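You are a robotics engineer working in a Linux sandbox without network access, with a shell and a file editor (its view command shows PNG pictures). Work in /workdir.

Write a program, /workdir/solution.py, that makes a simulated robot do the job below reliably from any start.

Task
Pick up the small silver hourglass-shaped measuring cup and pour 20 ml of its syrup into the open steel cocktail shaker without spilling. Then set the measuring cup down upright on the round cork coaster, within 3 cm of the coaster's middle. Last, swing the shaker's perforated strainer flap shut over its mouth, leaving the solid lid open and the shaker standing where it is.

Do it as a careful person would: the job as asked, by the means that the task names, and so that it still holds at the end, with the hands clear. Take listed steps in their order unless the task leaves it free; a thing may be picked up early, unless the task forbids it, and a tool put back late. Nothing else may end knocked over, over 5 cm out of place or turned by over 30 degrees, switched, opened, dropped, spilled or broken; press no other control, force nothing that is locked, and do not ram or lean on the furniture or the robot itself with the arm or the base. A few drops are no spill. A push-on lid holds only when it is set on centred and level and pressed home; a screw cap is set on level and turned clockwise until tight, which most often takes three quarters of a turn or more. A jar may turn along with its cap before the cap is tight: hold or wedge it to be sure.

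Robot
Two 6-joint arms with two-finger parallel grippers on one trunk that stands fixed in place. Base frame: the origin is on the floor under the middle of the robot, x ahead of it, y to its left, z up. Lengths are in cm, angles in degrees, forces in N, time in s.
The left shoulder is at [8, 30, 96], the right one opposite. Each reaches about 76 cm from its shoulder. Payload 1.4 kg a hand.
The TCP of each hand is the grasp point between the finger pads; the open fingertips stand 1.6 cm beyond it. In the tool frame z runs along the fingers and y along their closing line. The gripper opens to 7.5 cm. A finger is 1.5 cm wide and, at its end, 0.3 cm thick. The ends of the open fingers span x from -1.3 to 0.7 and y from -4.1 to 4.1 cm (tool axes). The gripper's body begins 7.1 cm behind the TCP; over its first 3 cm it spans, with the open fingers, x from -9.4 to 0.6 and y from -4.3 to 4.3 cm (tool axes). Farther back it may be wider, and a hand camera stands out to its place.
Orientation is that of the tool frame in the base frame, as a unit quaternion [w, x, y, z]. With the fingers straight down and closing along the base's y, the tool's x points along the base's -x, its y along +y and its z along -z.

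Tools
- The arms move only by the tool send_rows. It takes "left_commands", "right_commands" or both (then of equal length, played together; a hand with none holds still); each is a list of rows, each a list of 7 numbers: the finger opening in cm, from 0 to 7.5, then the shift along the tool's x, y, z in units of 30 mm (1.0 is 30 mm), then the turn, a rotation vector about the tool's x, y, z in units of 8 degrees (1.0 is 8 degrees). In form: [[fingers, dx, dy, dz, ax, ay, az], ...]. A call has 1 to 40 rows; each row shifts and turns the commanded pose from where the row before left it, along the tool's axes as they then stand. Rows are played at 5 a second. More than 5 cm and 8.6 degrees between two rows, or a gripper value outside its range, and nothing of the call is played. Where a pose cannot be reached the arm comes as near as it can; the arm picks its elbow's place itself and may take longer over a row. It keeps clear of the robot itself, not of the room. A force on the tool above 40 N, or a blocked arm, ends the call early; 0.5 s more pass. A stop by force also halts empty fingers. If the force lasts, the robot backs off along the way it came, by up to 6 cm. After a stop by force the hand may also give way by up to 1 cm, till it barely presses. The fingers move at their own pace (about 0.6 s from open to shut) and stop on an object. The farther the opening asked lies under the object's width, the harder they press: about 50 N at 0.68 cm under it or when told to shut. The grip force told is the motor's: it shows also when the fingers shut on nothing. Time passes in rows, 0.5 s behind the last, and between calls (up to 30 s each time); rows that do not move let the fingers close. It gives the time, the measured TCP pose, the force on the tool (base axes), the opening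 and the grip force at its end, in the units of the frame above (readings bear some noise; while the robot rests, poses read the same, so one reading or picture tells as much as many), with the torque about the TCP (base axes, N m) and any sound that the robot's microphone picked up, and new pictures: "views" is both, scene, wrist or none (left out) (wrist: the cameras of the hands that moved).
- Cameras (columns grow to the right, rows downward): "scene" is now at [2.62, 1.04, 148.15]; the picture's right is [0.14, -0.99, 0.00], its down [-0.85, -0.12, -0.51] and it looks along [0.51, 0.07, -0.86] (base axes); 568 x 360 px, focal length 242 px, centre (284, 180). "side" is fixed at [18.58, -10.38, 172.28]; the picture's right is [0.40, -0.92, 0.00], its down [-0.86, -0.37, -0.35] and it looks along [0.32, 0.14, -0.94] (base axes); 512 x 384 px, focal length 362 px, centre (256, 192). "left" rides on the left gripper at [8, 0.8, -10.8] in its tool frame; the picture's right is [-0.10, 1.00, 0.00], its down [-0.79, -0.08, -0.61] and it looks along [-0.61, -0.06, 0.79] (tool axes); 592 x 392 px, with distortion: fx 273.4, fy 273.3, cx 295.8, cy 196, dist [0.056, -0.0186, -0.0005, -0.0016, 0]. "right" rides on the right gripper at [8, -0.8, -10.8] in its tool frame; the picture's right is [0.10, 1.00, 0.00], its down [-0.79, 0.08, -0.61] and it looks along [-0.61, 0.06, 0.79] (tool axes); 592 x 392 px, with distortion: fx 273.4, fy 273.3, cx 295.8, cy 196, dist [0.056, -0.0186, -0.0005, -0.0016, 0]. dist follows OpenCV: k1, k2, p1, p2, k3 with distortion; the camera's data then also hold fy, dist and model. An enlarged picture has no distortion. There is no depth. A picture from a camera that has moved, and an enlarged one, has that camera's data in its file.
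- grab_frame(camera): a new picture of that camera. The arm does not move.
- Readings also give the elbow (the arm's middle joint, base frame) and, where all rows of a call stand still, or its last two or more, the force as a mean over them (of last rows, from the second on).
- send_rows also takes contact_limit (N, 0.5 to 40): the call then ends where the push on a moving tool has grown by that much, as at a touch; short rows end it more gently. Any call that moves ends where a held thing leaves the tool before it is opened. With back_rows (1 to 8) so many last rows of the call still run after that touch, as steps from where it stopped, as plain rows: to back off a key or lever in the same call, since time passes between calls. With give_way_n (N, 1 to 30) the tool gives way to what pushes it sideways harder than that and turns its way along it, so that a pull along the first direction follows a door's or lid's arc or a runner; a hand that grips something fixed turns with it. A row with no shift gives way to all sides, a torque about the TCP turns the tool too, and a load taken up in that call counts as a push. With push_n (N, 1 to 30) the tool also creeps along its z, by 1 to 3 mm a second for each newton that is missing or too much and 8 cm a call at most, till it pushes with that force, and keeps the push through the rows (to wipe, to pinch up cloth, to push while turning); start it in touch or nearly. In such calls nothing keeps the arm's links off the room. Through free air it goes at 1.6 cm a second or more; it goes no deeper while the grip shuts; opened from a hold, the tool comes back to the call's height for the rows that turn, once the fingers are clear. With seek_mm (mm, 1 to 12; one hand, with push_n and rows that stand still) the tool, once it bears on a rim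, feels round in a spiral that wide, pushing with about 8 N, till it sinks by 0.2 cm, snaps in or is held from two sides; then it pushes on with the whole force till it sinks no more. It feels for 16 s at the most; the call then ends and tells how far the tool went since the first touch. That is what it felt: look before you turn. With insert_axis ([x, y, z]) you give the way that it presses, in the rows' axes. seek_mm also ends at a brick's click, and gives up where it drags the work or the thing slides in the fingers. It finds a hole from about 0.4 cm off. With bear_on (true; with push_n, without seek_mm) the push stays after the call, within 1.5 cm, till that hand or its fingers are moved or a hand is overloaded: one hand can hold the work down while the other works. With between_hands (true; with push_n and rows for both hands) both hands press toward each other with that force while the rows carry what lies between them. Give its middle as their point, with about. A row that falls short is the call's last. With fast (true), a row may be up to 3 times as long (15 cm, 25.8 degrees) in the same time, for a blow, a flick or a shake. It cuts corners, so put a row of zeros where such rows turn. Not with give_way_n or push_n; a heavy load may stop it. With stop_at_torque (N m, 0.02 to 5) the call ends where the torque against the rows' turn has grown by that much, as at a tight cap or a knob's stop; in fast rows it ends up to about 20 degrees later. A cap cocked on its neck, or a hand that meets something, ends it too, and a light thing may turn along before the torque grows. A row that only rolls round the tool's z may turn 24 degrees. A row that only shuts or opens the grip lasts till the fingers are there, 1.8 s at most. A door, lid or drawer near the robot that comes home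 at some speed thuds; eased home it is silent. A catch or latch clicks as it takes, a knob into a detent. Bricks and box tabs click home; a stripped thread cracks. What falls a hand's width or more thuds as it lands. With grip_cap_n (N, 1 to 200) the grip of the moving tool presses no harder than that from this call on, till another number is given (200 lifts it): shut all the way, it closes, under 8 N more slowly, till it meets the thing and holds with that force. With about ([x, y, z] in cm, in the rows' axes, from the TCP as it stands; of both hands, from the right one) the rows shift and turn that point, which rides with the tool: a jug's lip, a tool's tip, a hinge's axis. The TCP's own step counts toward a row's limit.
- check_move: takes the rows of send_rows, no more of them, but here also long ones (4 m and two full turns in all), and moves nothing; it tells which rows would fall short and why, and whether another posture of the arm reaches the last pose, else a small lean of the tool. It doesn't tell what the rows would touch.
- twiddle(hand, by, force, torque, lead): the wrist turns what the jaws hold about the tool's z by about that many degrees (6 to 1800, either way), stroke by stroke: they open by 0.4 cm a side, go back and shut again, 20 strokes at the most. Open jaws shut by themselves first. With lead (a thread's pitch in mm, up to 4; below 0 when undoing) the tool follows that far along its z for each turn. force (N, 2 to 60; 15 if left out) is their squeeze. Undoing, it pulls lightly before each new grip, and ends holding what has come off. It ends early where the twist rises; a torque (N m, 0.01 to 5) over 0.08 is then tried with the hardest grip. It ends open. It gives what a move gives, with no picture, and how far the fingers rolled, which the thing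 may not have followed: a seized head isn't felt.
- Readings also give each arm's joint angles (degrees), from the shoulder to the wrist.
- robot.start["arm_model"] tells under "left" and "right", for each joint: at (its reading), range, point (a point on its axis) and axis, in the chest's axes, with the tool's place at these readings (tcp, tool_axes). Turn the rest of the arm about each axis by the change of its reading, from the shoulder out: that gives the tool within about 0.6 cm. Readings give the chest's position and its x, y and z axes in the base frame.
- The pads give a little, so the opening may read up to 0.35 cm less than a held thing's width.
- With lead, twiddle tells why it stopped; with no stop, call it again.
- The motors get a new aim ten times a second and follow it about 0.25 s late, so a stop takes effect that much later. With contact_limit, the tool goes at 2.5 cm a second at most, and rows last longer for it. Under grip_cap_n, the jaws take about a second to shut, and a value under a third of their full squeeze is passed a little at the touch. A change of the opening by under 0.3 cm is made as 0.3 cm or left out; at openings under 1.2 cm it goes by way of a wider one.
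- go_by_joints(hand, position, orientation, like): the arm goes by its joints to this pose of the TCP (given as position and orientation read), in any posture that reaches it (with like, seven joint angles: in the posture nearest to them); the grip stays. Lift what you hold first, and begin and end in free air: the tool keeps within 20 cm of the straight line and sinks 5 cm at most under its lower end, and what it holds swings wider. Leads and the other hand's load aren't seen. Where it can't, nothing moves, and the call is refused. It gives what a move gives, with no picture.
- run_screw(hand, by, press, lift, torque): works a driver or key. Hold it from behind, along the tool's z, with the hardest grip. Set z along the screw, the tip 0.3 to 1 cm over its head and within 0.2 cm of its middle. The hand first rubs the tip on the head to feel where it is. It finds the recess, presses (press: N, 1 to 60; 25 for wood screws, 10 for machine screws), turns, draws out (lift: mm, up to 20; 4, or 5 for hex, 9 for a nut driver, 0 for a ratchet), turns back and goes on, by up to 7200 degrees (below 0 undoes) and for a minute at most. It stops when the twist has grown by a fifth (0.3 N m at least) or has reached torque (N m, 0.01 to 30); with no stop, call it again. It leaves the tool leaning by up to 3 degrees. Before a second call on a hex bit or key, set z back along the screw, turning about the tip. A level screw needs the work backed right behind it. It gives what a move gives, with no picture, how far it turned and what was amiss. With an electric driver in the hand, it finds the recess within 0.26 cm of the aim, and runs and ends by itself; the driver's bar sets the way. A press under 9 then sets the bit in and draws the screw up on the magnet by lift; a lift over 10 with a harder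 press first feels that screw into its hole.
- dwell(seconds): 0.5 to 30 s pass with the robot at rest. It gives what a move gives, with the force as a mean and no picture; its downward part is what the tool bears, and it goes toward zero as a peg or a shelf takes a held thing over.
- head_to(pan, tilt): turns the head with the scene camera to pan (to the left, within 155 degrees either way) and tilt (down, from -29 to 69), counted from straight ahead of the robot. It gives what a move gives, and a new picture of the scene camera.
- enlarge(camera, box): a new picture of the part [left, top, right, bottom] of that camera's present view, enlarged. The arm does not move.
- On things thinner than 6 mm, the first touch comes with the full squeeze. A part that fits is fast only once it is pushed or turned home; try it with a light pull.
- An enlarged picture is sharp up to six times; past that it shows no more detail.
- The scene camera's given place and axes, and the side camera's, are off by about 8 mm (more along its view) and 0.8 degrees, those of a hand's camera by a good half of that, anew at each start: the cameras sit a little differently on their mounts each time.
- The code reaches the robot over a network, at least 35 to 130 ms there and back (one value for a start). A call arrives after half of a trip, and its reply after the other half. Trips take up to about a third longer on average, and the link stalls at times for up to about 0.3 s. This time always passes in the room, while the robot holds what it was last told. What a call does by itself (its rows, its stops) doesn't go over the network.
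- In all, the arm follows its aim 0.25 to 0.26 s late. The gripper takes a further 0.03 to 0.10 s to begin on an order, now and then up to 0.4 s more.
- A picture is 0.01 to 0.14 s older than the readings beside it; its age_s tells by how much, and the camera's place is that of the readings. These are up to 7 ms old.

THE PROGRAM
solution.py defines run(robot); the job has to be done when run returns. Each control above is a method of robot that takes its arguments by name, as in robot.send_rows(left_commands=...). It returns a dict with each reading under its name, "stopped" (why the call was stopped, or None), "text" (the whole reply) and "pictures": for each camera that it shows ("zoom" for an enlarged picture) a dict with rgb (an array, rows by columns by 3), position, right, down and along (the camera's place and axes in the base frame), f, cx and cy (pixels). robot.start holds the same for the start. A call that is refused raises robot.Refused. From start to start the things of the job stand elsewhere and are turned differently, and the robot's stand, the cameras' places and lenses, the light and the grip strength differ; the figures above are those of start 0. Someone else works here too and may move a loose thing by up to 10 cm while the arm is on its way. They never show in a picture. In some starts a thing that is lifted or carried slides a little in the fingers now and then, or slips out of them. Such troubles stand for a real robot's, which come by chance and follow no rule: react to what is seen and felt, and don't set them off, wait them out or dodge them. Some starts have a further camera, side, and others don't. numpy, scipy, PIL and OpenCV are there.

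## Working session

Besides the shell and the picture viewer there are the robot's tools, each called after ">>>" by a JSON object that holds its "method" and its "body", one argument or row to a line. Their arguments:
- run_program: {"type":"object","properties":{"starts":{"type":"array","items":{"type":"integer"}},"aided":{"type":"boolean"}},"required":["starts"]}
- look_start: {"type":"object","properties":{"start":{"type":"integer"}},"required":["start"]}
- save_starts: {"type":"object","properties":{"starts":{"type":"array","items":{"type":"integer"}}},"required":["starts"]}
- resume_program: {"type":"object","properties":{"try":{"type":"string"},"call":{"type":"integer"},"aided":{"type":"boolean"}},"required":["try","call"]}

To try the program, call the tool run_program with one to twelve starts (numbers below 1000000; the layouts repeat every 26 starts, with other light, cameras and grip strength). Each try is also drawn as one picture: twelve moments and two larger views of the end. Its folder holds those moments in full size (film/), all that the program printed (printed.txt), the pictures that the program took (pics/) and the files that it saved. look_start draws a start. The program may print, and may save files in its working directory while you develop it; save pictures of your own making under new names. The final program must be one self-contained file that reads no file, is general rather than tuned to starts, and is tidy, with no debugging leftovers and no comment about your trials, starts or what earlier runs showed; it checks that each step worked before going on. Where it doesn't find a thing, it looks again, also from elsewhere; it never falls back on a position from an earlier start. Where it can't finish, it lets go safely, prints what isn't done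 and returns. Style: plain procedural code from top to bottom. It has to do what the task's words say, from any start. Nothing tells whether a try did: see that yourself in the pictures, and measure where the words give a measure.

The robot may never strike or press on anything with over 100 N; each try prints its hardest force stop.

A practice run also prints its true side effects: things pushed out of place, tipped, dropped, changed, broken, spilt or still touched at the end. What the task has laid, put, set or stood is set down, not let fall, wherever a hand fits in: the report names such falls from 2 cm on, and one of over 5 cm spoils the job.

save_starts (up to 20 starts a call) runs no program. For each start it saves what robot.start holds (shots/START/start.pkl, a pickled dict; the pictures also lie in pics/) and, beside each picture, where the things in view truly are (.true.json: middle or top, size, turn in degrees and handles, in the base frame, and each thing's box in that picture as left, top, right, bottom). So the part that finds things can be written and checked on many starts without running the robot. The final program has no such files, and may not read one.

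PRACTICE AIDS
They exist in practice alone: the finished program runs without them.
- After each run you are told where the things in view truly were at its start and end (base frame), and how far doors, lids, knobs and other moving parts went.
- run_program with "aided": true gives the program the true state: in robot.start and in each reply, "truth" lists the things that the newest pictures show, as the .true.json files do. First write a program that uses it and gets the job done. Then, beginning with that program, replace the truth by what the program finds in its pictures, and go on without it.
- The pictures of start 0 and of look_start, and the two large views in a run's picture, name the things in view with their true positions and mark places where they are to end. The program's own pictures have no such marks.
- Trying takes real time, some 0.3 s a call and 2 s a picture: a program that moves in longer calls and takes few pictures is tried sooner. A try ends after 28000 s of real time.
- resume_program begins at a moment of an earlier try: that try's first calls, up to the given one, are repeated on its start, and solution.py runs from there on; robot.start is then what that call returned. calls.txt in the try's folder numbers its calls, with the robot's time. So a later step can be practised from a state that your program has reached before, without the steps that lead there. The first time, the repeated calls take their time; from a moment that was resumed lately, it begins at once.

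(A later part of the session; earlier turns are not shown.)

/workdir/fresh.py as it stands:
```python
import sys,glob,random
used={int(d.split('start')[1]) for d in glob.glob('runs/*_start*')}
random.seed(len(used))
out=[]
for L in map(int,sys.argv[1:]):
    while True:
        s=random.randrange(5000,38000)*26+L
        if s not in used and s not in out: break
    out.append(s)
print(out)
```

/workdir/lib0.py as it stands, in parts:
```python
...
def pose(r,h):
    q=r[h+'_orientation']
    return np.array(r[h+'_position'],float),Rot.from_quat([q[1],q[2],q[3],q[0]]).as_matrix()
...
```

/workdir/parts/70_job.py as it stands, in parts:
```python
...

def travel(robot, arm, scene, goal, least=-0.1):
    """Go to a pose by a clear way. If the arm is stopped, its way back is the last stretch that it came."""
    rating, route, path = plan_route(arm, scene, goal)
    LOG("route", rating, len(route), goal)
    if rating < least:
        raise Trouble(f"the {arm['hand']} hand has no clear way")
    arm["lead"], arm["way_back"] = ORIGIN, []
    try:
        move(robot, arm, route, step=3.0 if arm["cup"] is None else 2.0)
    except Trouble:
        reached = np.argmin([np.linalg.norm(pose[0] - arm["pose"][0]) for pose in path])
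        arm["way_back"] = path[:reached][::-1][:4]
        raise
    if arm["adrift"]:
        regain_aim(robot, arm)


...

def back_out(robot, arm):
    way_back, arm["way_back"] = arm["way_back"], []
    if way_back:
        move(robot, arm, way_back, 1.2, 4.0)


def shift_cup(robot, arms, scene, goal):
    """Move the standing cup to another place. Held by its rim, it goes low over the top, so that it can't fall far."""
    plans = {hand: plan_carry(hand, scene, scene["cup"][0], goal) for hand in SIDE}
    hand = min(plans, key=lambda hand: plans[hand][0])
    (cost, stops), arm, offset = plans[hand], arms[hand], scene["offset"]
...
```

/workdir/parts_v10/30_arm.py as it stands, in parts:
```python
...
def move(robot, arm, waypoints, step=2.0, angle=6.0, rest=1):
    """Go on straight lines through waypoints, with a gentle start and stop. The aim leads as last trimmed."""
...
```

```bash
cd /workdir && sed -n 325,375p runs/051_start470919/log.txt | cut -c1-260; grep -l "fell short" runs/04[6-9]*/printed.txt runs/05*/printed.txt; grep -h Trouble runs/04[6-9]*/printed.txt runs/05*/printed.txt | sort | uniq -c
```

```text
348 grip [3.52 0.03 1.87] z[-0.78 -0.01 -0.63] 0.67 lean [ 3.06 -2.27] #67
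348 survey shaker [54.43  0.79 87.31] 0.19
348 survey shaker [34.59 -4.75 87.31] 0.12
348 survey coaster [ 41.84 -13.45  72.11] 0.16
348 survey coaster [47.1  -7.1  72.11] 0.19
348 survey glass [57.37  9.59 71.51] 0.25
348 survey glass [53.87 34.57 71.51] 0.24
352 rows l 7 [ 48.6 -17.4  77.6] lag [-0.2  0.1  0.2] lead [ 0.2 -0.1 -0.1] F [-5.7  5.9  1.1] w 3.69 ff 41.90 q [ 51.  67.   0.  58.  10. 106.  15.] 
352 grip [3.52 0.05 1.8 ] z[-0.77 -0.01 -0.63] 0.70 lean [ 3.01 -2.  ] #68
354 rows l 9 [ 53.8 -16.3  78. ] lag [-0.2 -0.1 -0. ] lead [ 0.2 -0.1 -0.1] F [ 0.4 -1.6  0.4] w 3.69 ff 41.90 q [ 48.  81.   0.  27.  28. 110.  20.] 
354 grip [3.52 0.05 1.76] z[-0.76 -0.01 -0.65] 0.73 lean [ 2.32 -1.1 ] #69
356 rows l 3 [ 53.8 -16.1  77.5] lag [-0.3  0.2 -0.1] lead [ 0.2 -0.1 -0.1] F [ 0.7 -0.7  0.6] w 3.69 ff 41.50 q [ 48.  84.   0.  22.  31. 110.  20.] 
356 cork [0.3  0.15 0.7 ] 0.94 lean [0. 0.] #70
357 rows l 3 [ 53.8 -16.   77.5] lag [-0.6  0.  -0.8] lead [ 0.2 -0.1 -0.1] F [-0.8  0.   1.5] w 3.69 ff 42.10 q [ 48.  84.   0.  22.  31. 110.  20.]  left hand out of reach, approached as far as the arm can: row 1 (row 1: the arm is stretched; short by 0.4 cm
358 rows l 4 [ 54.  -16.1  78.2] lag [-0.5 -0.2 -0.9] lead [0.3 0.1 0.7] F [-3.6  4.5  2.6] w 3.69 ff 42.00 q [ 48.  85.   0.  18.  34. 110.  20.]  left hand out of reach, approached as far as the arm can: row 2 (row 2: the arm is stretched; short by 1.0 cm an
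359 rows l 2 [ 53.9 -15.9  77.6] lag [-0.1  0.2 -0.3] lead [0. 0. 0.] F [ 1.4 -1.2 -0.7] w 3.69 ff 42.10 q [ 48.  86.   0.  16.  35. 110.  20.] 
360 rows l 2 [ 53.9 -15.9  77. ] lag [-0.1  0.2 -0.6] lead [0. 0. 0.] F [ 2.4 -3.3 -0.6] w 3.69 ff 42.10 q [ 48.  87.   0.  18.  34. 110.  20.] 
360 rows l 2 [ 54.  -16.   77.1] lag [-0.   0.1 -0.2] lead [0. 0. 0.] F [-3.2  3.7  1.7] w 3.69 ff 41.40 q [ 48.  86.   0.  18.  33. 110.  20.] 
361 rows l 2 [ 53.9 -16.   76.9] lag [-0.1  0.1 -0.1] lead [0. 0. 0.] F [-2.6  2.7  2.4] w 3.69 ff 42.10 q [ 48.  86.   0.  18.  33. 110.  20.] 
362 rows l 2 [ 54.2 -16.3  76.9] lag [ 0.2 -0.2  0.2] lead [0. 0. 0.] F [ 2.1 -2.3  0.2] w 3.69 ff 41.90 q [ 48.  87.   0.  18.  32. 110.  20.] 
363 rows l 2 [ 54.2 -16.4  76.9] lag [ 0.2 -0.2  0.5] lead [0. 0. 0.] F [ 1.7 -1.9  1.1] w 3.69 ff 41.60 q [ 48.  87.   0.  18.  32. 110.  20.] 
364 rows l 2 [ 54.3 -16.4  76.8] lag [ 0.3 -0.3  0.7] lead [0. 0. 0.] F [-3.5  3.2  2.5] w 3.69 ff 41.80 q [ 48.  87.   0.  18.  31. 110.  20.] 
364 pressed [1.63 1.02 0.43 0.51 0.33 0.35 0.34 0.26]
365 rows l 2 [ 54.1 -16.2  76.9] lag [ 0.1 -0.1  0.3] lead [0. 0. 0.] F [-2.6  3.3  2.2] w 3.69 ff 42.70 q [ 48.  87.   0.  18.  32. 110.  20.] 
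367 rows l 4 [ 54.  -16.2  76.6] lag [ 0.  -0.1  0. ] lead [0. 0. 0.] F [ 1.6 -1.8 -0.8] w 7.49 ff 0.10 q [ 48.  88.   0.  17.  33. 110.  20.] 
368 rows l 14 [ 53.7 -15.7  75.8] lag [ 7.7 -2.3 -6.7] lead [0. 0. 0.] F [ 3.5 -5.3 -3.8] w 7.49 ff 0.20 q [ 47.  85.   0.  23.  30. 110.  21.]  left hand out of reach, approached as far as the arm can: row 3 (row 3: the arm is stretched; short by 0.7 cm and 0
368 TROUBLE the left arm didn't get through: it fell short
368 route 0.00 4 [30. 35. 96.] z[ 0.44 -0.37 -0.82]
375 rows l 30 [29.9 35.  96.2] lag [-0.1  0.   0.2] lead [0. 0. 0.] F [-1.1 -2.3 -1.5] w 7.49 ff 0.10 q [-25. -18.   0. 126.  55.  58. -60.] 
377 rows l 1 [29.9 34.9 96.1] lag [-0.1 -0.1  0.1] lead [0. 0. 0.] F [ 0.1  1.4 -0.1] w 7.49 ff 0.00 q [-24. -18.   0. 126.  55.  59. -60.] 
377 survey shaker [45.5   2.99 87.8 ] 0.72
377 survey coaster [ 52.21 -14.14  72.6 ] 0.84
377 survey cup [ 52.86 -14.8   72.6 ] 0.63
377 survey glass [50.33 23.93 72.  ] 0.79
377 opening 102.00 0.54 lean [-0.07 -0.17] #71
390 rows r 6 [ 29.7 -35.3  96.2] lag [-0.  -0.1  0. ] lead [0. 0. 0.] F [ 0.7  0.3 -0.3] w 0.00 ff 39.80 q [-25. -18.   0. 126.  55.  59. -60.] 
390 route 0.50 3 [ 57.5   -0.18 101.33] z[ 0.34  0.72 -0.6 ]
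395 rows r 19 [ 57.6  -0.5 101.8] lag [ 0.1 -0.3  0.5] lead [0. 0. 0.] F [-1.  -2.1 -0.5] w 0.00 ff 40.00 q [ 25.  35.   0.  65.  31.  59. -75.] 
395 survey shaker [45.5   2.99 87.8 ] 0.69
395 survey coaster [ 52.21 -14.14  72.6 ] 0.83
395 survey cup [ 52.87 -14.81  72.6 ] 0.61
395 survey glass [50.28 23.94 72.  ] 0.76
395 sight shaker [-0.22 -1.29  0.2 ] 0.65 lean [ 0.49 -1.2 ] #72
395 push right 0.09 0.00 [1. 1. 1. 1. 1. 1. 1. 1. 1. 1. 1. 1. 1.] ['a510', 'a510', 'a510', 'a510', 'a510', 'a510', 'a510', 'a510', 'a510', 'a510', 'a510']
395 route 0.96 3 [58.62 -5.66 94.55] z[ 0.15  0.78 -0.6 ]
404 rows r 8 [58.7 -5.6 95.1] lag [0.1 0.1 0.5] lead [0. 0. 0.] F [ 1.  -0.2  0.7] w 0.00 ff 39.50 q [ 16.  42.   0.  66.  38.  44. -98.] 
405 rows r 2 [58.6 -5.6 94.5] lag [0.1 0.1 0.3] lead [-0.1 -0.  -0.4] F [7.2 1.4 1.4] w 0.00 ff 39.70 q [ 16.  42.   0.  67.  38.  44. -98.] 
405 survey shaker [45.27  1.7  88.  ] 0.72
405 sight shaker [ 0.09 -0.25  0.08] 0.70 lean [ 0.65 -1.11] #73
409 rows r 11 [55.1 -2.  91.1] lag [ 0.  -0.2 -0.6] lead [-0.1 -0.  -0.4] F [4.8 0.2 0.6] w 0.00 ff 39.30 q [ 21.  38.   0.  82.  23.  46. -92.] 
410 rows r 3 [55.  -1.8 91.4] lag [-0.2 -0.2 -1.1] lead [-0.   0.2  0.4] F [ 0.4 -0.4 -2.2] w 0.00 ff 39.10 q [ 22.  38.   0.  82.  24.  47. -92.] 
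runs/046_start959858/printed.txt
runs/051_start470919/printed.txt
      1 Trouble: the cup has swung in the fingers
      3 Trouble: the cup slides in the fingers
      2 Trouble: the left arm didn't get through: it fell short
      1 Trouble: the left arm didn't get through: stopped in row 13 (left hand): the held thing left the tool; the commanded pose is now the measured one
```

```bash
cd /workdir && python3 - <<'E'
p='parts/70_job.py'
s=open(p).read()
old_back='''def back_out(robot, arm):
    way_back, arm["way_back"] = arm["way_back"], []
    if way_back:
        move(robot, arm, way_back, 1.2, 4.0)
'''
new_back='''def back_out(robot, arm):
    """Take the way back. If the arm is stopped on it, the poses that still lie ahead remain its way back."""
    way_back, arm["way_back"] = arm["way_back"], []
    try:
        if way_back:
            move(robot, arm, way_back, 1.2, 4.0)
    except Trouble:
        arm["way_back"] = way_back[progress(arm, way_back) + 1:]
        raise
'''
assert old_back in s
s=s.replace(old_back,new_back)
old='''        reached = np.argmin([np.linalg.norm(pose[0] - arm["pose"][0]) for pose in path])
        arm["way_back"] = path[:reached][::-1][:4]
'''
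new='''        arm["way_back"] = path[:progress(arm, path)][::-1][:4]
'''
assert old in s
s=s.replace(old,new)
old='''def travel(robot, arm, scene, goal, least=-0.1):'''
new='''def progress(arm, path):
    """Which of a path's poses the hand has come to."""
    return np.argmin([np.linalg.norm(pose[0] - arm["pose"][0]) for pose in path])


def travel(robot, arm, scene, goal, least=-0.1):'''
s=s.replace(old,new)
open(p,'w').write(s)
E
rm -rf parts_v11; cp -r parts parts_v11; ./build.sh; grep -n "" runs/051_start470919/calls.txt | awk '$0 ~ /36[3-9]\./' | cut -c1-200 | head -20; sed -n 1,3p runs/051_start470919/calls.txt | cut -c1-200
```

```text
327:327 363.3 s send_rows
328:328 364.3 s send_rows
329:329 365.2 s send_rows
330:330 367.2 s send_rows
331:331 368.3 s send_rows
1 3.4 s send_rows
2 6.4 s send_rows
3 7.4 s head_to
```

```bash
cd /workdir && for b in 046 047 051; do echo -n "$b: "; ls runs | grep "^${b}_" | sed 's/.*start//' | awk '{printf "%d ", $1%26}'; echo; done; python3 fresh.py 0 1 2 4 8 9 10 11 12 13
```

```text
046: 12 1 17 6 0 11 15 3 2 16 20 21 
047: 14 22 13 8 7 9 10 18 5 19 4 23 
051: 14 18 6 24 22 7 7 16 5 25 3 21 
[278746, 501697, 807744, 430642, 432102, 693143, 616782, 444585, 849302, 229385]
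```

>>> {"method": "run_program", "body": {
  "starts": [470919,959858,278746,501697,807744,430642,432102,693143,616782,444585,849302,229385]
}}

```text
start 470919: the program ran to its end; ended at 330 s after 294 calls; force stops 0; side effects: none; picture: runs/052_start470919/film.png
truly, at the start (base frame, cm): jigger middle [30.4, -1.6, 76.4], turned 173.0 degrees; left cocktail shaker middle [47.1, 2.6, 79.9], turned -51.0 degrees; coaster middle [52.8, -15.6, 72.3], turned 24.0 degrees; left cocktail shaker strainer middle [50.6, 0.7, 92.5], turned to 102.0 degrees (shut 0.0, open 104.0); shot glass middle [50.6, 22.3, 75.0], turned 45.0 degrees; left cocktail shaker lid middle [46.0, 7.4, 91.9], turned to 102.1 degrees (shut 0.0, open 104.0); glasswasher start button middle [47.4, -26.2, 64.1], slid to -0.0 (shut 0.0, open 0.2); glasswasher program dial middle [28.3, -8.4, 64.7], turned to 0.0 degrees (shut 0.0, open 240.0)
truly, at the end (base frame, cm): jigger middle [53.0, -16.0, 77.0], turned -136.0 degrees; left cocktail shaker middle [47.2, 2.7, 79.9], turned -51.0 degrees; coaster middle [52.8, -15.6, 72.3], turned 24.0 degrees; left cocktail shaker strainer middle [45.4, 1.8, 87.5], turned to -0.0 degrees (shut 0.0, open 104.0); left cocktail shaker lid middle [46.0, 7.5, 91.9], turned to 102.7 degrees (shut 0.0, open 104.0); shot glass middle [50.6, 22.3, 75.0], turned 45.0 degrees; glasswasher start button middle [47.4, -26.2, 64.1], slid to -0.0 (shut 0.0, open 0.2); glasswasher program dial middle [28.3, -8.4, 64.7], turned to 0.0 degrees (shut 0.0, open 240.0)
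truly, parts that move: left cocktail shaker strainer turns from 0 (shut) to 104 (open) degrees: 102 at the start, -0 to 102 on the way, -0 at the end; left cocktail shaker lid turns from 0 (shut) to 104 (open) degrees: 102.1 at the start, 102.1 to 102.7 on the way, 102.7 at the end; glasswasher start button slides from 0 (shut) to 2 (open) mm: -0 at the start, -0 to -0 on the way, -0 at the end; glasswasher program dial turns from 0 (shut) to 240 (open) degrees: 0 at the start, 0 to 0 on the way, 0 at the end; glasswasher door turns from 0 (shut) to 88 (open) degrees: -0 at the start, -0 to -0 on the way, -0 at the end; machine isolator switch turns from 0 (shut) to 90 (open) degrees: 90 at the start, 90 to 90 on the way, 90 at the end
Poured 20.4 ml of 24.6 ml.
Done.
real 1151 s

start 959858: the program ran to its end; ended at 407 s after 329 calls; force stops 0; side effects: none; picture: runs/052_start959858/film.png
truly, at the start (base frame, cm): jigger middle [37.1, 3.9, 76.4], turned 82.0 degrees; left cocktail shaker middle [75.1, 13.4, 79.9], turned -2.0 degrees; coaster middle [64.1, 3.7, 72.3], turned 26.0 degrees; left cocktail shaker strainer middle [78.8, 14.8, 92.5], turned to 102.0 degrees (shut 0.0, open 104.0); shot glass middle [58.8, 30.5, 75.0], turned 45.0 degrees; glasswasher start button middle [50.9, -22.6, 64.1], slid to -0.0 (shut 0.0, open 0.2); left cocktail shaker lid middle [70.7, 15.7, 91.9], turned to 102.1 degrees (shut 0.0, open 104.0); glasswasher program dial middle [31.9, -4.9, 64.7], turned to 0.0 degrees (shut 0.0, open 240.0)
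truly, at the end (base frame, cm): jigger middle [64.6, 3.3, 77.0], turned 77.0 degrees; left cocktail shaker middle [75.1, 13.4, 79.9], turned -2.0 degrees; coaster middle [64.1, 3.7, 72.3], turned 26.0 degrees; left cocktail shaker strainer middle [74.6, 11.5, 87.5], turned to -0.0 degrees (shut 0.0, open 104.0); shot glass middle [58.8, 30.5, 75.0], turned 45.0 degrees; glasswasher start button middle [50.9, -22.6, 64.1], slid to -0.0 (shut 0.0, open 0.2)
truly, parts that move: left cocktail shaker strainer turns from 0 (shut) to 104 (open) degrees: 102 at the start, -0 to 102.4 on the way, -0 at the end; glasswasher start button slides from 0 (shut) to 2 (open) mm: -0 at the start, -0 to -0 on the way, -0 at the end; left cocktail shaker lid turns from 0 (shut) to 104 (open) degrees: 102.1 at the start, 102.1 to 104 on the way, 104 at the end; glasswasher program dial turns from 0 (shut) to 240 (open) degrees: 0 at the start, 0 to 0 on the way, 0 at the end; glasswasher door turns from 0 (shut) to 88 (open) degrees: -0 at the start, -0 to -0 on the way, -0 at the end; glasswasher power button slides from 0 (shut) to 2 (open) mm: -0 at the start, -0 to -0 on the way, -0 at the end; machine isolator switch turns from 0 (shut) to 90 (open) degrees: 90 at the start, 90 to 90 on the way, 90 at the end
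Trouble: the cup has shifted in the fingers and doesn't show
Poured 21.3 ml of 24.9 ml.
Done.
real 1849 s

start 278746: the program ran to its end; ended at 352 s after 296 calls; force stops 0; side effects: none; picture: runs/052_start278746/film.png
truly, at the start (base frame, cm): jigger middle [35.4, 2.0, 76.4], turned 130.0 degrees; left cocktail shaker middle [65.8, 10.9, 79.9], turned 162.0 degrees; coaster middle [60.0, -13.6, 72.3], turned -119.0 degrees; left cocktail shaker strainer middle [61.8, 10.6, 92.5], turned to 102.0 degrees (shut 0.0, open 104.0); shot glass middle [56.5, 21.7, 75.0], turned 45.0 degrees; glasswasher start button middle [47.4, -26.2, 64.1], slid to -0.0 (shut 0.0, open 0.2); glasswasher program dial middle [28.3, -8.4, 64.7], turned to 0.0 degrees (shut 0.0, open 240.0); left cocktail shaker lid middle [69.3, 7.5, 91.9], turned to 102.1 degrees (shut 0.0, open 104.0)
truly, at the end (base frame, cm): jigger middle [60.9, -13.4, 77.0], turned 129.0 degrees; left cocktail shaker middle [65.8, 10.9, 79.9], turned 162.0 degrees; coaster middle [60.1, -13.6, 72.3], turned -119.0 degrees; left cocktail shaker strainer middle [66.7, 12.6, 87.5], turned to -0.0 degrees (shut 0.0, open 104.0); shot glass middle [56.5, 21.7, 75.0], turned 45.0 degrees; glasswasher start button middle [47.4, -26.2, 64.1], slid to -0.0 (shut 0.0, open 0.2); glasswasher program dial middle [28.3, -8.4, 64.7], turned to 0.0 degrees (shut 0.0, open 240.0)
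truly, parts that move: left cocktail shaker strainer turns from 0 (shut) to 104 (open) degrees: 102 at the start, -0 to 102.1 on the way, -0 at the end; glasswasher start button slides from 0 (shut) to 2 (open) mm: -0 at the start, -0 to -0 on the way, -0 at the end; glasswasher program dial turns from 0 (shut) to 240 (open) degrees: 0 at the start, 0 to 0 on the way, 0 at the end; left cocktail shaker lid turns from 0 (shut) to 104 (open) degrees: 102.1 at the start, 102.1 to 102.8 on the way, 102.8 at the end; glasswasher door turns from 0 (shut) to 88 (open) degrees: -0 at the start, -0 to -0 on the way, -0 at the end; machine isolator switch turns from 0 (shut) to 90 (open) degrees: 90 at the start, 90 to 90 on the way, 90 at the end
Poured 19.1 ml of 25.0 ml.
Done.
real 1181 s

start 501697: the program ran to its end; ended at 260 s after 216 calls; force stops 0; side effects: none; picture: runs/052_start501697/film.png
truly, at the start (base frame, cm): jigger middle [35.4, 13.3, 76.4], turned 33.0 degrees; left cocktail shaker middle [73.3, 1.4, 79.9], turned -121.0 degrees; coaster middle [51.7, -6.6, 72.3], turned 110.0 degrees; left cocktail shaker strainer middle [72.7, -2.6, 92.5], turned to 102.0 degrees (shut 0.0, open 104.0); shot glass middle [55.9, 22.3, 75.0], turned 45.0 degrees; glasswasher start button middle [47.4, -26.2, 64.1], slid to -0.0 (shut 0.0, open 0.2); glasswasher program dial middle [28.3, -8.4, 64.7], turned to 0.0 degrees (shut 0.0, open 240.0)
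truly, at the end (base frame, cm): jigger middle [52.1, -6.3, 77.0], turned 54.0 degrees; left cocktail shaker middle [73.3, 1.4, 79.9], turned -121.0 degrees; coaster middle [51.7, -6.6, 72.3], turned 110.0 degrees; left cocktail shaker strainer middle [71.8, 2.7, 87.5], turned to -0.0 degrees (shut 0.0, open 104.0); shot glass middle [55.9, 22.3, 75.0], turned 45.0 degrees; glasswasher start button middle [47.4, -26.2, 64.1], slid to -0.0 (shut 0.0, open 0.2); glasswasher program dial middle [28.3, -8.4, 64.7], turned to 0.0 degrees (shut 0.0, open 240.0)
truly, parts that move: left cocktail shaker strainer turns from 0 (shut) to 104 (open) degrees: 102 at the start, -0 to 102.2 on the way, -0 at the end; glasswasher start button slides from 0 (shut) to 2 (open) mm: -0 at the start, -0 to -0 on the way, -0 at the end; glasswasher program dial turns from 0 (shut) to 240 (open) degrees: 0 at the start, 0 to 0 on the way, 0 at the end; glasswasher door turns from 0 (shut) to 88 (open) degrees: -0 at the start, -0 to -0 on the way, -0 at the end; left cocktail shaker lid turns from 0 (shut) to 104 (open) degrees: 102.1 at the start, 102.1 to 103.2 on the way, 103.2 at the end; machine isolator switch turns from 0 (shut) to 90 (open) degrees: 90 at the start, 90 to 90 on the way, 90 at the end
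Poured 21.2 ml of 24.9 ml.
Done.
real 1067 s

start 807744: the program ran to its end; ended at 331 s after 274 calls; force stops 0; side effects: none; picture: runs/052_start807744/film.png
truly, at the start (base frame, cm): jigger middle [33.4, -5.1, 76.4], turned 42.0 degrees; left cocktail shaker middle [65.0, -4.3, 79.9], turned 174.0 degrees; coaster middle [45.1, 2.0, 72.3], turned -18.0 degrees; left cocktail shaker strainer middle [61.1, -5.5, 92.5], turned to 102.0 degrees (shut 0.0, open 104.0); shot glass middle [53.1, 25.1, 75.0], turned 45.0 degrees; glasswasher start button middle [50.9, -29.7, 64.1], slid to -0.0 (shut 0.0, open 0.2); glasswasher program dial middle [31.9, -12.0, 64.7], turned to 0.0 degrees (shut 0.0, open 240.0); left cocktail shaker lid middle [69.2, -6.9, 91.9], turned to 102.1 degrees (shut 0.0, open 104.0)
truly, at the end (base frame, cm): jigger middle [45.9, 2.6, 77.0], turned 40.0 degrees; left cocktail shaker middle [65.0, -4.3, 79.9], turned 174.0 degrees; coaster middle [45.1, 2.0, 72.3], turned -18.0 degrees; left cocktail shaker strainer middle [65.6, -2.5, 87.5], turned to -0.0 degrees (shut 0.0, open 104.0); shot glass middle [53.1, 25.1, 75.0], turned 45.0 degrees; glasswasher start button middle [50.9, -29.7, 64.1], slid to -0.0 (shut 0.0, open 0.2); glasswasher program dial middle [31.9, -12.0, 64.7], turned to 0.0 degrees (shut 0.0, open 240.0); glasswasher power button middle [25.4, -4.3, 64.1], slid to -0.0 (shut 0.0, open 0.2)
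truly, parts that move: left cocktail shaker strainer turns from 0 (shut) to 104 (open) degrees: 102 at the start, -0 to 102.1 on the way, -0 at the end; glasswasher start button slides from 0 (shut) to 2 (open) mm: -0 at the start, -0 to -0 on the way, -0 at the end; glasswasher program dial turns from 0 (shut) to 240 (open) degrees: 0 at the start, 0 to 0 on the way, 0 at the end; left cocktail shaker lid turns from 0 (shut) to 104 (open) degrees: 102.1 at the start, 102.1 to 102.8 on the way, 102.8 at the end; glasswasher door turns from 0 (shut) to 88 (open) degrees: -0 at the start, -0 to -0 on the way, -0 at the end; glasswasher power button slides from 0 (shut) to 2 (open) mm: -0 at the start, -0 to -0 on the way, -0 at the end; machine isolator switch turns from 0 (shut) to 90 (open) degrees: 90 at the start, 90 to 90 on the way, 90 at the end
Poured 19.2 ml of 24.8 ml.
Done.
real 1105 s

start 430642: the program ran to its end; ended at 324 s after 277 calls; force stops 0; side effects: none; picture: runs/052_start430642/film.png
truly, at the start (base frame, cm): jigger middle [46.3, 3.0, 76.4], turned -164.0 degrees; left cocktail shaker middle [65.3, 7.3, 79.9], turned -169.0 degrees; coaster middle [56.1, -9.6, 72.3], turned -107.0 degrees; left cocktail shaker strainer middle [61.9, 5.1, 92.5], turned to 102.0 degrees (shut 0.0, open 104.0); shot glass middle [50.6, 27.6, 75.0], turned 45.0 degrees; glasswasher start button middle [47.4, -26.2, 64.1], slid to -0.0 (shut 0.0, open 0.2); glasswasher program dial middle [28.3, -8.4, 64.7], turned to 0.0 degrees (shut 0.0, open 240.0); left cocktail shaker lid middle [70.0, 6.0, 91.9], turned to 102.1 degrees (shut 0.0, open 104.0)
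truly, at the end (base frame, cm): jigger middle [56.7, -9.1, 77.0], turned -174.0 degrees; left cocktail shaker middle [65.3, 7.3, 79.9], turned -169.0 degrees; coaster middle [56.2, -9.6, 72.3], turned -107.0 degrees; left cocktail shaker strainer middle [65.3, 9.3, 87.5], turned to -0.0 degrees (shut 0.0, open 104.0); shot glass middle [50.6, 27.6, 75.0], turned 45.0 degrees; glasswasher start button middle [47.4, -26.2, 64.1], slid to -0.0 (shut 0.0, open 0.2); glasswasher program dial middle [28.3, -8.4, 64.7], turned to 0.0 degrees (shut 0.0, open 240.0)
truly, parts that move: left cocktail shaker strainer turns from 0 (shut) to 104 (open) degrees: 102 at the start, -0 to 102.1 on the way, -0 at the end; glasswasher start button slides from 0 (shut) to 2 (open) mm: -0 at the start, -0 to -0 on the way, -0 at the end; glasswasher program dial turns from 0 (shut) to 240 (open) degrees: 0 at the start, 0 to 0 on the way, 0 at the end; left cocktail shaker lid turns from 0 (shut) to 104 (open) degrees: 102.1 at the start, 102.1 to 103 on the way, 103 at the end; glasswasher door turns from 0 (shut) to 88 (open) degrees: -0 at the start, -0 to -0 on the way, -0 at the end; machine isolator switch turns from 0 (shut) to 90 (open) degrees: 90 at the start, 90 to 90 on the way, 90 at the end
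Poured 20.4 ml of 25.1 ml.
Done.
real 1365 s

start 432102: the program ran to its end; ended at 281 s after 247 calls; force stops 0; side effects: none; picture: runs/052_start432102/film.png
truly, at the start (base frame, cm): jigger middle [35.1, 5.2, 76.4], turned -62.0 degrees; left cocktail shaker middle [70.6, 6.9, 79.9], turned 1.0 degrees; coaster middle [56.3, -13.7, 72.3], turned 112.0 degrees; left cocktail shaker strainer middle [74.3, 8.5, 92.5], turned to 102.0 degrees (shut 0.0, open 104.0); glasswasher start button middle [50.9, -29.7, 64.1], slid to -0.0 (shut 0.0, open 0.2); shot glass middle [64.6, 29.3, 75.0], turned 45.0 degrees; glasswasher program dial middle [31.9, -12.0, 64.7], turned to 0.0 degrees (shut 0.0, open 240.0); left cocktail shaker lid middle [66.1, 8.9, 91.9], turned to 102.1 degrees (shut 0.0, open 104.0)
truly, at the end (base frame, cm): jigger middle [57.1, -13.7, 77.0], turned -33.0 degrees; left cocktail shaker middle [70.7, 6.9, 79.9], turned 0.0 degrees; coaster middle [56.3, -13.7, 72.3], turned 112.0 degrees; left cocktail shaker strainer middle [70.3, 5.0, 87.5], turned to 0.4 degrees (shut 0.0, open 104.0); glasswasher start button middle [50.9, -29.7, 64.1], slid to -0.0 (shut 0.0, open 0.2); glasswasher program dial middle [31.9, -12.0, 64.7], turned to 0.0 degrees (shut 0.0, open 240.0); shot glass middle [64.6, 29.3, 75.0], turned 45.0 degrees; glasswasher power button middle [25.4, -4.3, 64.1], slid to -0.0 (shut 0.0, open 0.2); left cocktail shaker lid middle [66.1, 9.1, 91.8], turned to 104.0 degrees (shut 0.0, open 104.0)
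truly, parts that move: left cocktail shaker strainer turns from 0 (shut) to 104 (open) degrees: 102 at the start, 0.4 to 102.2 on the way, 0.4 at the end; glasswasher start button slides from 0 (shut) to 2 (open) mm: -0 at the start, -0 to -0 on the way, -0 at the end; glasswasher program dial turns from 0 (shut) to 240 (open) degrees: 0 at the start, 0 to 0 on the way, 0 at the end; left cocktail shaker lid turns from 0 (shut) to 104 (open) degrees: 102.1 at the start, 102.1 to 104 on the way, 104 at the end; glasswasher door turns from 0 (shut) to 88 (open) degrees: -0 at the start, -0 to -0 on the way, -0 at the end; machine isolator switch turns from 0 (shut) to 90 (open) degrees: 90 at the start, 90 to 90 on the way, 90 at the end; glasswasher power button slides from 0 (shut) to 2 (open) mm: -0 at the start, -0 to -0 on the way, -0 at the end
Poured 21.4 ml of 24.7 ml.
Done.
real 1128 s

start 693143: the program ran to its end; ended at 328 s after 288 calls; force stops 0; side effects: none; picture: runs/052_start693143/film.png
truly, at the start (base frame, cm): jigger middle [42.1, -4.7, 76.4], turned -66.0 degrees; left cocktail shaker middle [62.6, 8.1, 79.9], turned 163.0 degrees; coaster middle [62.7, -11.0, 72.3], turned -109.0 degrees; left cocktail shaker strainer middle [58.6, 7.7, 92.5], turned to 102.0 degrees (shut 0.0, open 104.0); shot glass middle [57.0, 21.2, 75.0], turned 45.0 degrees; glasswasher start button middle [47.4, -26.2, 64.1], slid to -0.0 (shut 0.0, open 0.2); glasswasher program dial middle [28.3, -8.4, 64.7], turned to 0.0 degrees (shut 0.0, open 240.0); left cocktail shaker lid middle [66.2, 4.8, 91.9], turned to 102.1 degrees (shut 0.0, open 104.0)
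truly, at the end (base frame, cm): jigger middle [63.7, -10.5, 77.0], turned -68.0 degrees; left cocktail shaker middle [62.6, 8.1, 79.9], turned 163.0 degrees; coaster middle [62.7, -11.0, 72.3], turned -109.0 degrees; left cocktail shaker strainer middle [63.5, 9.8, 87.5], turned to -0.0 degrees (shut 0.0, open 104.0); shot glass middle [57.0, 21.2, 75.0], turned 45.0 degrees; glasswasher start button middle [47.4, -26.2, 64.1], slid to -0.0 (shut 0.0, open 0.2); glasswasher program dial middle [28.3, -8.4, 64.7], turned to 0.0 degrees (shut 0.0, open 240.0)
truly, parts that move: left cocktail shaker strainer turns from 0 (shut) to 104 (open) degrees: 102 at the start, -0 to 102.1 on the way, -0 at the end; glasswasher start button slides from 0 (shut) to 2 (open) mm: -0 at the start, -0 to -0 on the way, -0 at the end; glasswasher program dial turns from 0 (shut) to 240 (open) degrees: 0 at the start, 0 to 0 on the way, 0 at the end; left cocktail shaker lid turns from 0 (shut) to 104 (open) degrees: 102.1 at the start, 102.1 to 103.2 on the way, 103.2 at the end; glasswasher door turns from 0 (shut) to 88 (open) degrees: -0 at the start, -0 to -0 on the way, -0 at the end; machine isolator switch turns from 0 (shut) to 90 (open) degrees: 90 at the start, 90 to 90 on the way, 90 at the end
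Poured 20.1 ml of 25.1 ml.
Done.
real 1404 s

start 616782: the program ran to its end; ended at 299 s after 255 calls; force stops 0; side effects: none; picture: runs/052_start616782/film.png
truly, at the start (base frame, cm): jigger middle [42.1, 11.1, 76.4], turned -106.0 degrees; left cocktail shaker middle [61.3, 15.3, 79.9], turned -160.0 degrees; coaster middle [36.3, -4.2, 72.3], turned -96.0 degrees; left cocktail shaker strainer middle [58.3, 12.6, 92.5], turned to 102.0 degrees (shut 0.0, open 104.0); shot glass middle [50.3, 27.9, 75.0], turned 45.0 degrees; glasswasher start button middle [47.4, -26.2, 64.1], slid to -0.0 (shut 0.0, open 0.2); left cocktail shaker lid middle [66.2, 14.7, 91.9], turned to 102.1 degrees (shut 0.0, open 104.0); glasswasher program dial middle [28.3, -8.4, 64.7], turned to 0.0 degrees (shut 0.0, open 240.0)
truly, at the end (base frame, cm): jigger middle [36.7, -3.6, 77.0], turned -115.0 degrees; left cocktail shaker middle [61.2, 15.3, 79.9], turned -159.0 degrees; coaster middle [36.4, -4.2, 72.3], turned -96.0 degrees; left cocktail shaker strainer middle [60.9, 17.3, 87.5], turned to -0.0 degrees (shut 0.0, open 104.0); shot glass middle [50.3, 27.9, 75.0], turned 45.0 degrees; glasswasher start button middle [47.4, -26.2, 64.1], slid to -0.0 (shut 0.0, open 0.2); glasswasher program dial middle [28.3, -8.4, 64.7], turned to 0.0 degrees (shut 0.0, open 240.0); left cocktail shaker lid middle [66.2, 15.0, 91.9], turned to 102.8 degrees (shut 0.0, open 104.0)
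truly, parts that move: left cocktail shaker strainer turns from 0 (shut) to 104 (open) degrees: 102 at the start, -0 to 102.1 on the way, -0 at the end; glasswasher start button slides from 0 (shut) to 2 (open) mm: -0 at the start, -0 to -0 on the way, -0 at the end; left cocktail shaker lid turns from 0 (shut) to 104 (open) degrees: 102.1 at the start, 102.1 to 102.8 on the way, 102.8 at the end; glasswasher program dial turns from 0 (shut) to 240 (open) degrees: 0 at the start, 0 to 0 on the way, 0 at the end; glasswasher door turns from 0 (shut) to 88 (open) degrees: -0 at the start, -0 to -0 on the way, -0 at the end; machine isolator switch turns from 0 (shut) to 90 (open) degrees: 90 at the start, 90 to 90 on the way, 90 at the end
Poured 20.0 ml of 25.0 ml.
Done.
real 1123 s

start 444585: the program ran to its end; ended at 313 s after 280 calls; force stops 0; side effects: none; picture: runs/052_start444585/film.png
truly, at the start (base frame, cm): jigger middle [46.3, 1.6, 76.4], turned -121.0 degrees; left cocktail shaker middle [66.8, 9.8, 79.9], turned 42.0 degrees; coaster middle [67.3, -7.9, 72.3], turned -127.0 degrees; left cocktail shaker strainer middle [68.5, 13.4, 92.5], turned to 102.0 degrees (shut 0.0, open 104.0); shot glass middle [61.8, 26.4, 75.0], turned 45.0 degrees; glasswasher start button middle [50.9, -29.7, 64.1], slid to -0.0 (shut 0.0, open 0.2); glasswasher program dial middle [31.9, -12.0, 64.7], turned to 0.0 degrees (shut 0.0, open 240.0); left cocktail shaker lid middle [62.1, 8.4, 91.9], turned to 102.1 degrees (shut 0.0, open 104.0)
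truly, at the end (base frame, cm): jigger middle [67.6, -8.0, 77.0], turned -112.0 degrees; left cocktail shaker middle [66.8, 9.8, 79.9], turned 42.0 degrees; coaster middle [67.3, -7.9, 72.3], turned -127.0 degrees; left cocktail shaker strainer middle [67.8, 8.1, 87.5], turned to -0.0 degrees (shut 0.0, open 104.0); shot glass middle [61.8, 26.4, 75.0], turned 45.0 degrees; glasswasher start button middle [50.9, -29.7, 64.1], slid to -0.0 (shut 0.0, open 0.2); glasswasher program dial middle [31.9, -12.0, 64.7], turned to 0.0 degrees (shut 0.0, open 240.0); left cocktail shaker lid middle [62.0, 8.4, 91.8], turned to 103.2 degrees (shut 0.0, open 104.0)
truly, parts that move: left cocktail shaker strainer turns from 0 (shut) to 104 (open) degrees: 102 at the start, -0 to 102.1 on the way, -0 at the end; glasswasher start button slides from 0 (shut) to 2 (open) mm: -0 at the start, -0 to -0 on the way, -0 at the end; glasswasher program dial turns from 0 (shut) to 240 (open) degrees: 0 at the start, 0 to 0 on the way, 0 at the end; left cocktail shaker lid turns from 0 (shut) to 104 (open) degrees: 102.1 at the start, 102.1 to 103.2 on the way, 103.2 at the end; glasswasher door turns from 0 (shut) to 88 (open) degrees: -0 at the start, -0 to -0 on the way, -0 at the end; machine isolator switch turns from 0 (shut) to 90 (open) degrees: 90 at the start, 90 to 90 on the way, 90 at the end
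Poured 19.8 ml of 25.1 ml.
Done.
real 1199 s

start 849302: the program ran to its end; ended at 323 s after 287 calls; force stops 0; side effects: none; picture: runs/052_start849302/film.png
truly, at the start (base frame, cm): jigger middle [40.5, 4.6, 76.4], turned 168.0 degrees; left cocktail shaker middle [56.2, 10.9, 79.9], turned -111.0 degrees; coaster middle [52.0, -15.8, 72.3], turned 77.0 degrees; left cocktail shaker strainer middle [56.2, 6.9, 92.5], turned to 102.0 degrees (shut 0.0, open 104.0); shot glass middle [51.0, 27.2, 75.0], turned 45.0 degrees; left cocktail shaker lid middle [59.7, 14.3, 91.9], turned to 102.1 degrees (shut 0.0, open 104.0); glasswasher start button middle [47.4, -26.2, 64.1], slid to -0.0 (shut 0.0, open 0.2); glasswasher program dial middle [28.3, -8.4, 64.7], turned to 0.0 degrees (shut 0.0, open 240.0)
truly, at the end (base frame, cm): jigger middle [52.9, -15.3, 77.0], turned 158.0 degrees; left cocktail shaker middle [56.1, 11.0, 79.9], turned -112.0 degrees; coaster middle [52.1, -15.8, 72.3], turned 77.0 degrees; left cocktail shaker strainer middle [54.5, 12.1, 87.5], turned to -0.0 degrees (shut 0.0, open 104.0); shot glass middle [51.0, 27.2, 75.0], turned 45.0 degrees; left cocktail shaker lid middle [59.8, 14.3, 91.8], turned to 103.6 degrees (shut 0.0, open 104.0); glasswasher start button middle [47.4, -26.2, 64.1], slid to -0.0 (shut 0.0, open 0.2); glasswasher program dial middle [28.3, -8.4, 64.7], turned to 0.0 degrees (shut 0.0, open 240.0)
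truly, parts that move: left cocktail shaker strainer turns from 0 (shut) to 104 (open) degrees: 102 at the start, -0 to 102.2 on the way, -0 at the end; left cocktail shaker lid turns from 0 (shut) to 104 (open) degrees: 102.1 at the start, 102.1 to 103.6 on the way, 103.6 at the end; glasswasher start button slides from 0 (shut) to 2 (open) mm: -0 at the start, -0 to -0 on the way, -0 at the end; glasswasher program dial turns from 0 (shut) to 240 (open) degrees: 0 at the start, 0 to 0 on the way, 0 at the end; glasswasher door turns from 0 (shut) to 88 (open) degrees: -0 at the start, -0 to -0 on the way, -0 at the end; machine isolator switch turns from 0 (shut) to 90 (open) degrees: 90 at the start, 90 to 90 on the way, 90 at the end
Poured 18.9 ml of 24.8 ml.
Done.
real 1270 s

start 229385: the program ran to its end; ended at 320 s after 282 calls; force stops 0; side effects: none; picture: runs/052_start229385/film.png
truly, at the start (base frame, cm): jigger middle [41.2, 11.0, 76.4], turned -128.0 degrees; left cocktail shaker middle [69.0, 3.0, 79.9], turned 19.0 degrees; coaster middle [42.1, -2.1, 72.3], turned 147.0 degrees; left cocktail shaker strainer middle [72.0, 5.7, 92.5], turned to 102.0 degrees (shut 0.0, open 104.0); shot glass middle [53.7, 25.4, 75.0], turned 45.0 degrees; glasswasher start button middle [50.9, -22.6, 64.1], slid to -0.0 (shut 0.0, open 0.2); glasswasher program dial middle [31.9, -4.9, 64.7], turned to 0.0 degrees (shut 0.0, open 240.0); left cocktail shaker lid middle [64.1, 3.5, 91.9], turned to 102.1 degrees (shut 0.0, open 104.0)
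truly, at the end (base frame, cm): jigger middle [42.6, -2.7, 77.0], turned -126.0 degrees; left cocktail shaker middle [69.0, 3.0, 79.9], turned 19.0 degrees; coaster middle [42.2, -2.1, 72.3], turned 147.0 degrees; left cocktail shaker strainer middle [69.2, 1.0, 87.5], turned to -0.0 degrees (shut 0.0, open 104.0); shot glass middle [53.7, 25.4, 75.0], turned 45.0 degrees; glasswasher start button middle [50.9, -22.6, 64.1], slid to -0.0 (shut 0.0, open 0.2); glasswasher program dial middle [31.9, -4.9, 64.7], turned to 0.0 degrees (shut 0.0, open 240.0)
truly, parts that move: left cocktail shaker strainer turns from 0 (shut) to 104 (open) degrees: 102 at the start, -0 to 102.1 on the way, -0 at the end; glasswasher start button slides from 0 (shut) to 2 (open) mm: -0 at the start, -0 to -0 on the way, -0 at the end; glasswasher program dial turns from 0 (shut) to 240 (open) degrees: 0 at the start, 0 to 0 on the way, 0 at the end; left cocktail shaker lid turns from 0 (shut) to 104 (open) degrees: 102.1 at the start, 102.1 to 104 on the way, 104 at the end; glasswasher door turns from 0 (shut) to 88 (open) degrees: -0 at the start, -0 to -0 on the way, -0 at the end; machine isolator switch turns from 0 (shut) to 90 (open) degrees: 90 at the start, 90 to 90 on the way, 90 at the end
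Poured 21.0 ml of 24.9 ml.
Done.
real 1166 s
```

```bash
cd /workdir; grep -h "^Poured" runs/0[3-5]*/printed.txt | sed 's/.* of //' | sort | uniq -c
```

```text
      1 24.0 ml.
      2 24.3 ml.
      3 24.5 ml.
      4 24.6 ml.
      8 24.7 ml.
      6 24.8 ml.
     10 24.9 ml.
     13 25.0 ml.
      9 25.1 ml.
      3 25.2 ml.
      1 25.3 ml.
      1 25.5 ml.
      1 25.7 ml.
```

```bash
cd /workdir && grep -n "TROUBLE" runs/052_start959858/log.txt; n=$(grep -n "TROUBLE" runs/052_start959858/log.txt | head -1 | cut -d: -f1); sed -n "$((n-14)),$((n+30))p" runs/052_start959858/log.txt | grep -v survey | cut -c1-200
```

```text
45:53 TROUBLE the cup has shifted in the fingers and doesn't show
34 rows r 6 [37.1  4.8 76.7] lag [-0.2 -0.1  0.3] lead [ 0.1  0.2 -0.1] F [-2.3 -1.9  1.9] w 7.52 ff 0.10 q [ 38.  42.   0. 115. -17.  58. -29.] 
35 rows r 2 [37.3  4.9 76.7] lag [-0.   0.1  0.4] lead [ 0.2  0.1 -0.2] F [-2.5 -2.   2.8] w 7.52 ff 0.10 q [ 38.  43.   0. 115. -16.  58. -29.] 
36 rows r 2 [37.3  4.8 76.7] lag [0.1 0.2 0.5] lead [ 0.1 -0.1 -0.4] F [1.2 0.2 2. ] w 7.52 ff 0.10 q [ 38.  43.   0. 115. -16.  58. -29.] 
37 rows r 2 [37.2  4.7 76.5] lag [0.1 0.2 0.4] lead [-0.1 -0.2 -0.4] F [1.2 0.  1.8] w 7.52 ff 0.10 q [ 38.  43.   0. 115. -16.  58. -29.] 
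40 rows r 8 [37.3  4.7 76.6] lag [0.1 0.2 0.5] lead [-0.1 -0.2 -0.4] F [-0.4 -0.6  0.9] w 3.68 ff 50.30 q [ 38.  43.   0. 115. -16.  58. -29.] 
42 rows r 6 [36.7  4.3 77.4] lag [-0.4 -0.3 -0.9] lead [-0.1 -0.2 -0.4] F [ 1.9  0.8 -3.2] w 3.68 ff 50.70 q [ 38.  40.   0. 115. -12.  58. -29.] 
43 rows r 3 [37.1  4.5 78.4] lag [-0.5 -0.4 -1. ] lead [0.3 0.2 0.6] F [ 0.8  1.  -4.6] w 3.68 ff 50.20 q [ 38.  39.   0. 115. -12.  58. -29.] 
44 rows r 2 [37.1  4.6 78.6] lag [-0.6 -0.5 -1. ] lead [0.5 0.4 0.9] F [ 0.6  1.  -2.8] w 3.68 ff 50.30 q [ 38.  39.   0. 115. -12.  58. -29.] 
44 grip [ 3.53 -0.06  1.88] z[-0.8   0.01 -0.6 ] 0.73 lean [0.52 1.  ] #9
47 rows r 9 [41.6  7.7 79.5] lag [-0.4 -0.3 -0. ] lead [0.5 0.4 0.9] F [-3.7 -2.6  0.7] w 3.80 ff 50.20 q [ 38.  45.   0. 100.  -4.  58. -29.] 
48 rows r 3 [41.4  7.6 78.6] lag [-0.5 -0.3 -0.2] lead [0.4 0.3 0.2] F [-3.1 -2.6  0.9] w 3.80 ff 50.30 q [ 38.  46.   0. 100.  -4.  58. -29.] 
48 grip [ 3.5  -0.81  4.27] z[-0.62  0.1  -0.78] 0.66 lean [ -6.57 -12.57] #10
53 rows r 7 [44.   9.6 80.5] lag [-0.2 -0.3  0.1] lead [0.4 0.3 0.2] F [-4.6 -4.5  0.2] w 3.92 ff 50.20 q [ 40.  54.   0.  71.  29.  66. -25.] 
53 grip [ 3.47 -1.26  6.65] z[-0.59  0.13 -0.8 ] 0.32 lean [-1.21 -1.37] #11
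53 TROUBLE the cup has shifted in the fingers and doesn't show
53 nearby [44.1   9.47 72.46] [44.1   9.47 72.46] 0.25
60 rows r 3 [44.2  9.7 80.2] lag [-0.3 -0.4  0.2] lead [0.4 0.3 0.2] F [-3.7 -1.9 -0.3] w 3.88 ff 50.10 q [ 40.  56.   0.  69.  30.  66. -26.] 
61 rows r 2 [44.3  9.9 80.1] lag [-0.1 -0.2  0.4] lead [0.4 0.3 0.2] F [0.9 0.8 0.9] w 3.88 ff 49.50 q [ 40.  56.   0.  69.  30.  66. -26.] 
62 rows r 2 [44.3  9.9 80. ] lag [-0.1 -0.1  0.6] lead [0.4 0.3 0.2] F [-1.  -0.9  1.5] w 3.88 ff 50.70 q [ 40.  56.   0.  69.  29.  66. -26.] 
63 rows r 2 [44.5 10.  80. ] lag [ 0.  -0.   0.9] lead [0.4 0.3 0.2] F [-0.8 -0.7  2.5] w 3.88 ff 50.00 q [ 40.  56.   0.  69.  29.  66. -26.] 
64 rows r 2 [44.5 10.1 80. ] lag [0.1 0.  1.2] lead [0.4 0.3 0.2] F [-1.9 -1.5  2.3] w 3.88 ff 50.40 q [ 40.  56.   0.  69.  29.  66. -26.] 
65 rows r 2 [44.6 10.3 80. ] lag [0.2 0.2 1.5] lead [0.4 0.3 0.2] F [-5.1 -3.4  3.7] w 3.88 ff 50.20 q [ 40.  56.   0.  69.  28.  65. -26.] 
66 rows r 2 [44.7 10.3 80. ] lag [0.3 0.2 1.8] lead [0.4 0.3 0.2] F [-3.8 -2.9  4.2] w 3.88 ff 49.60 q [ 40.  56.   0.  69.  28.  65. -26.] 
66 pressed [2.17 2.1  2.01 2.   2.01 1.98 2.  ]
67 rows r 2 [44.7 10.3 80.1] lag [0.3 0.3 0.6] lead [0.4 0.3 0.2] F [-3.  -2.1  0.1] w 3.88 ff 49.80 q [ 40.  56.   0.  69.  28.  65. -26.] 
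69 rows r 4 [44.6 10.3 80. ] lag [0.2 0.2 0.5] lead [0.4 0.3 0.2] F [-2.2 -1.   0.4] w 7.48 ff 0.00 q [ 40.  56.   0.  69.  28.  65. -26.] 
73 rows r 15 [43.9  2.2 85.1] lag [-0.1  0.2 -0.3] lead [0.4 0.3 0.2] F [ 5.1  2.2 -0.4] w 7.48 ff 0.10 q [ 35.  46.   0.  72.  46.  68. -33.] 
73 route 1.00 3 [ 30. -35.  96.] z[ 0.44  0.37 -0.82]
77 rows r 18 [ 29.9 -35.1  95.9] lag [-0.1 -0.1 -0.1] lead [0. 0. 0.] F [ 1.1 -0.1  0.1] w 7.48 ff 0.10 q [-26. -14.   0. 121.  62.  59. -62.] 
77 level 7.83 1.29 0.81 lean [0.13 0.08] #12
77 level 7.84 1.29 0.81 lean [0.17 0.12] #13
77 level 7.84 1.29 0.82 lean [0.19 0.12] #14
77 content 24.89 {}
77 edge 1.00 [43.72 18.81 72.  ] -50
77 carry left 0.42 3 2.20 -60 -60
77 route 0.50 3 [41.16 18.48 81.1 ] z[ 0.35 -0.6  -0.72]
85 rows l 12 [41.1 18.6 81.2] lag [-0.1  0.1  0.1] lead [0. 0. 0.] F [-3.4  1.4  1.5] w 7.52 ff 0.10 q [  8.  18.   0. 132.  -1.  59. -40.] 
```

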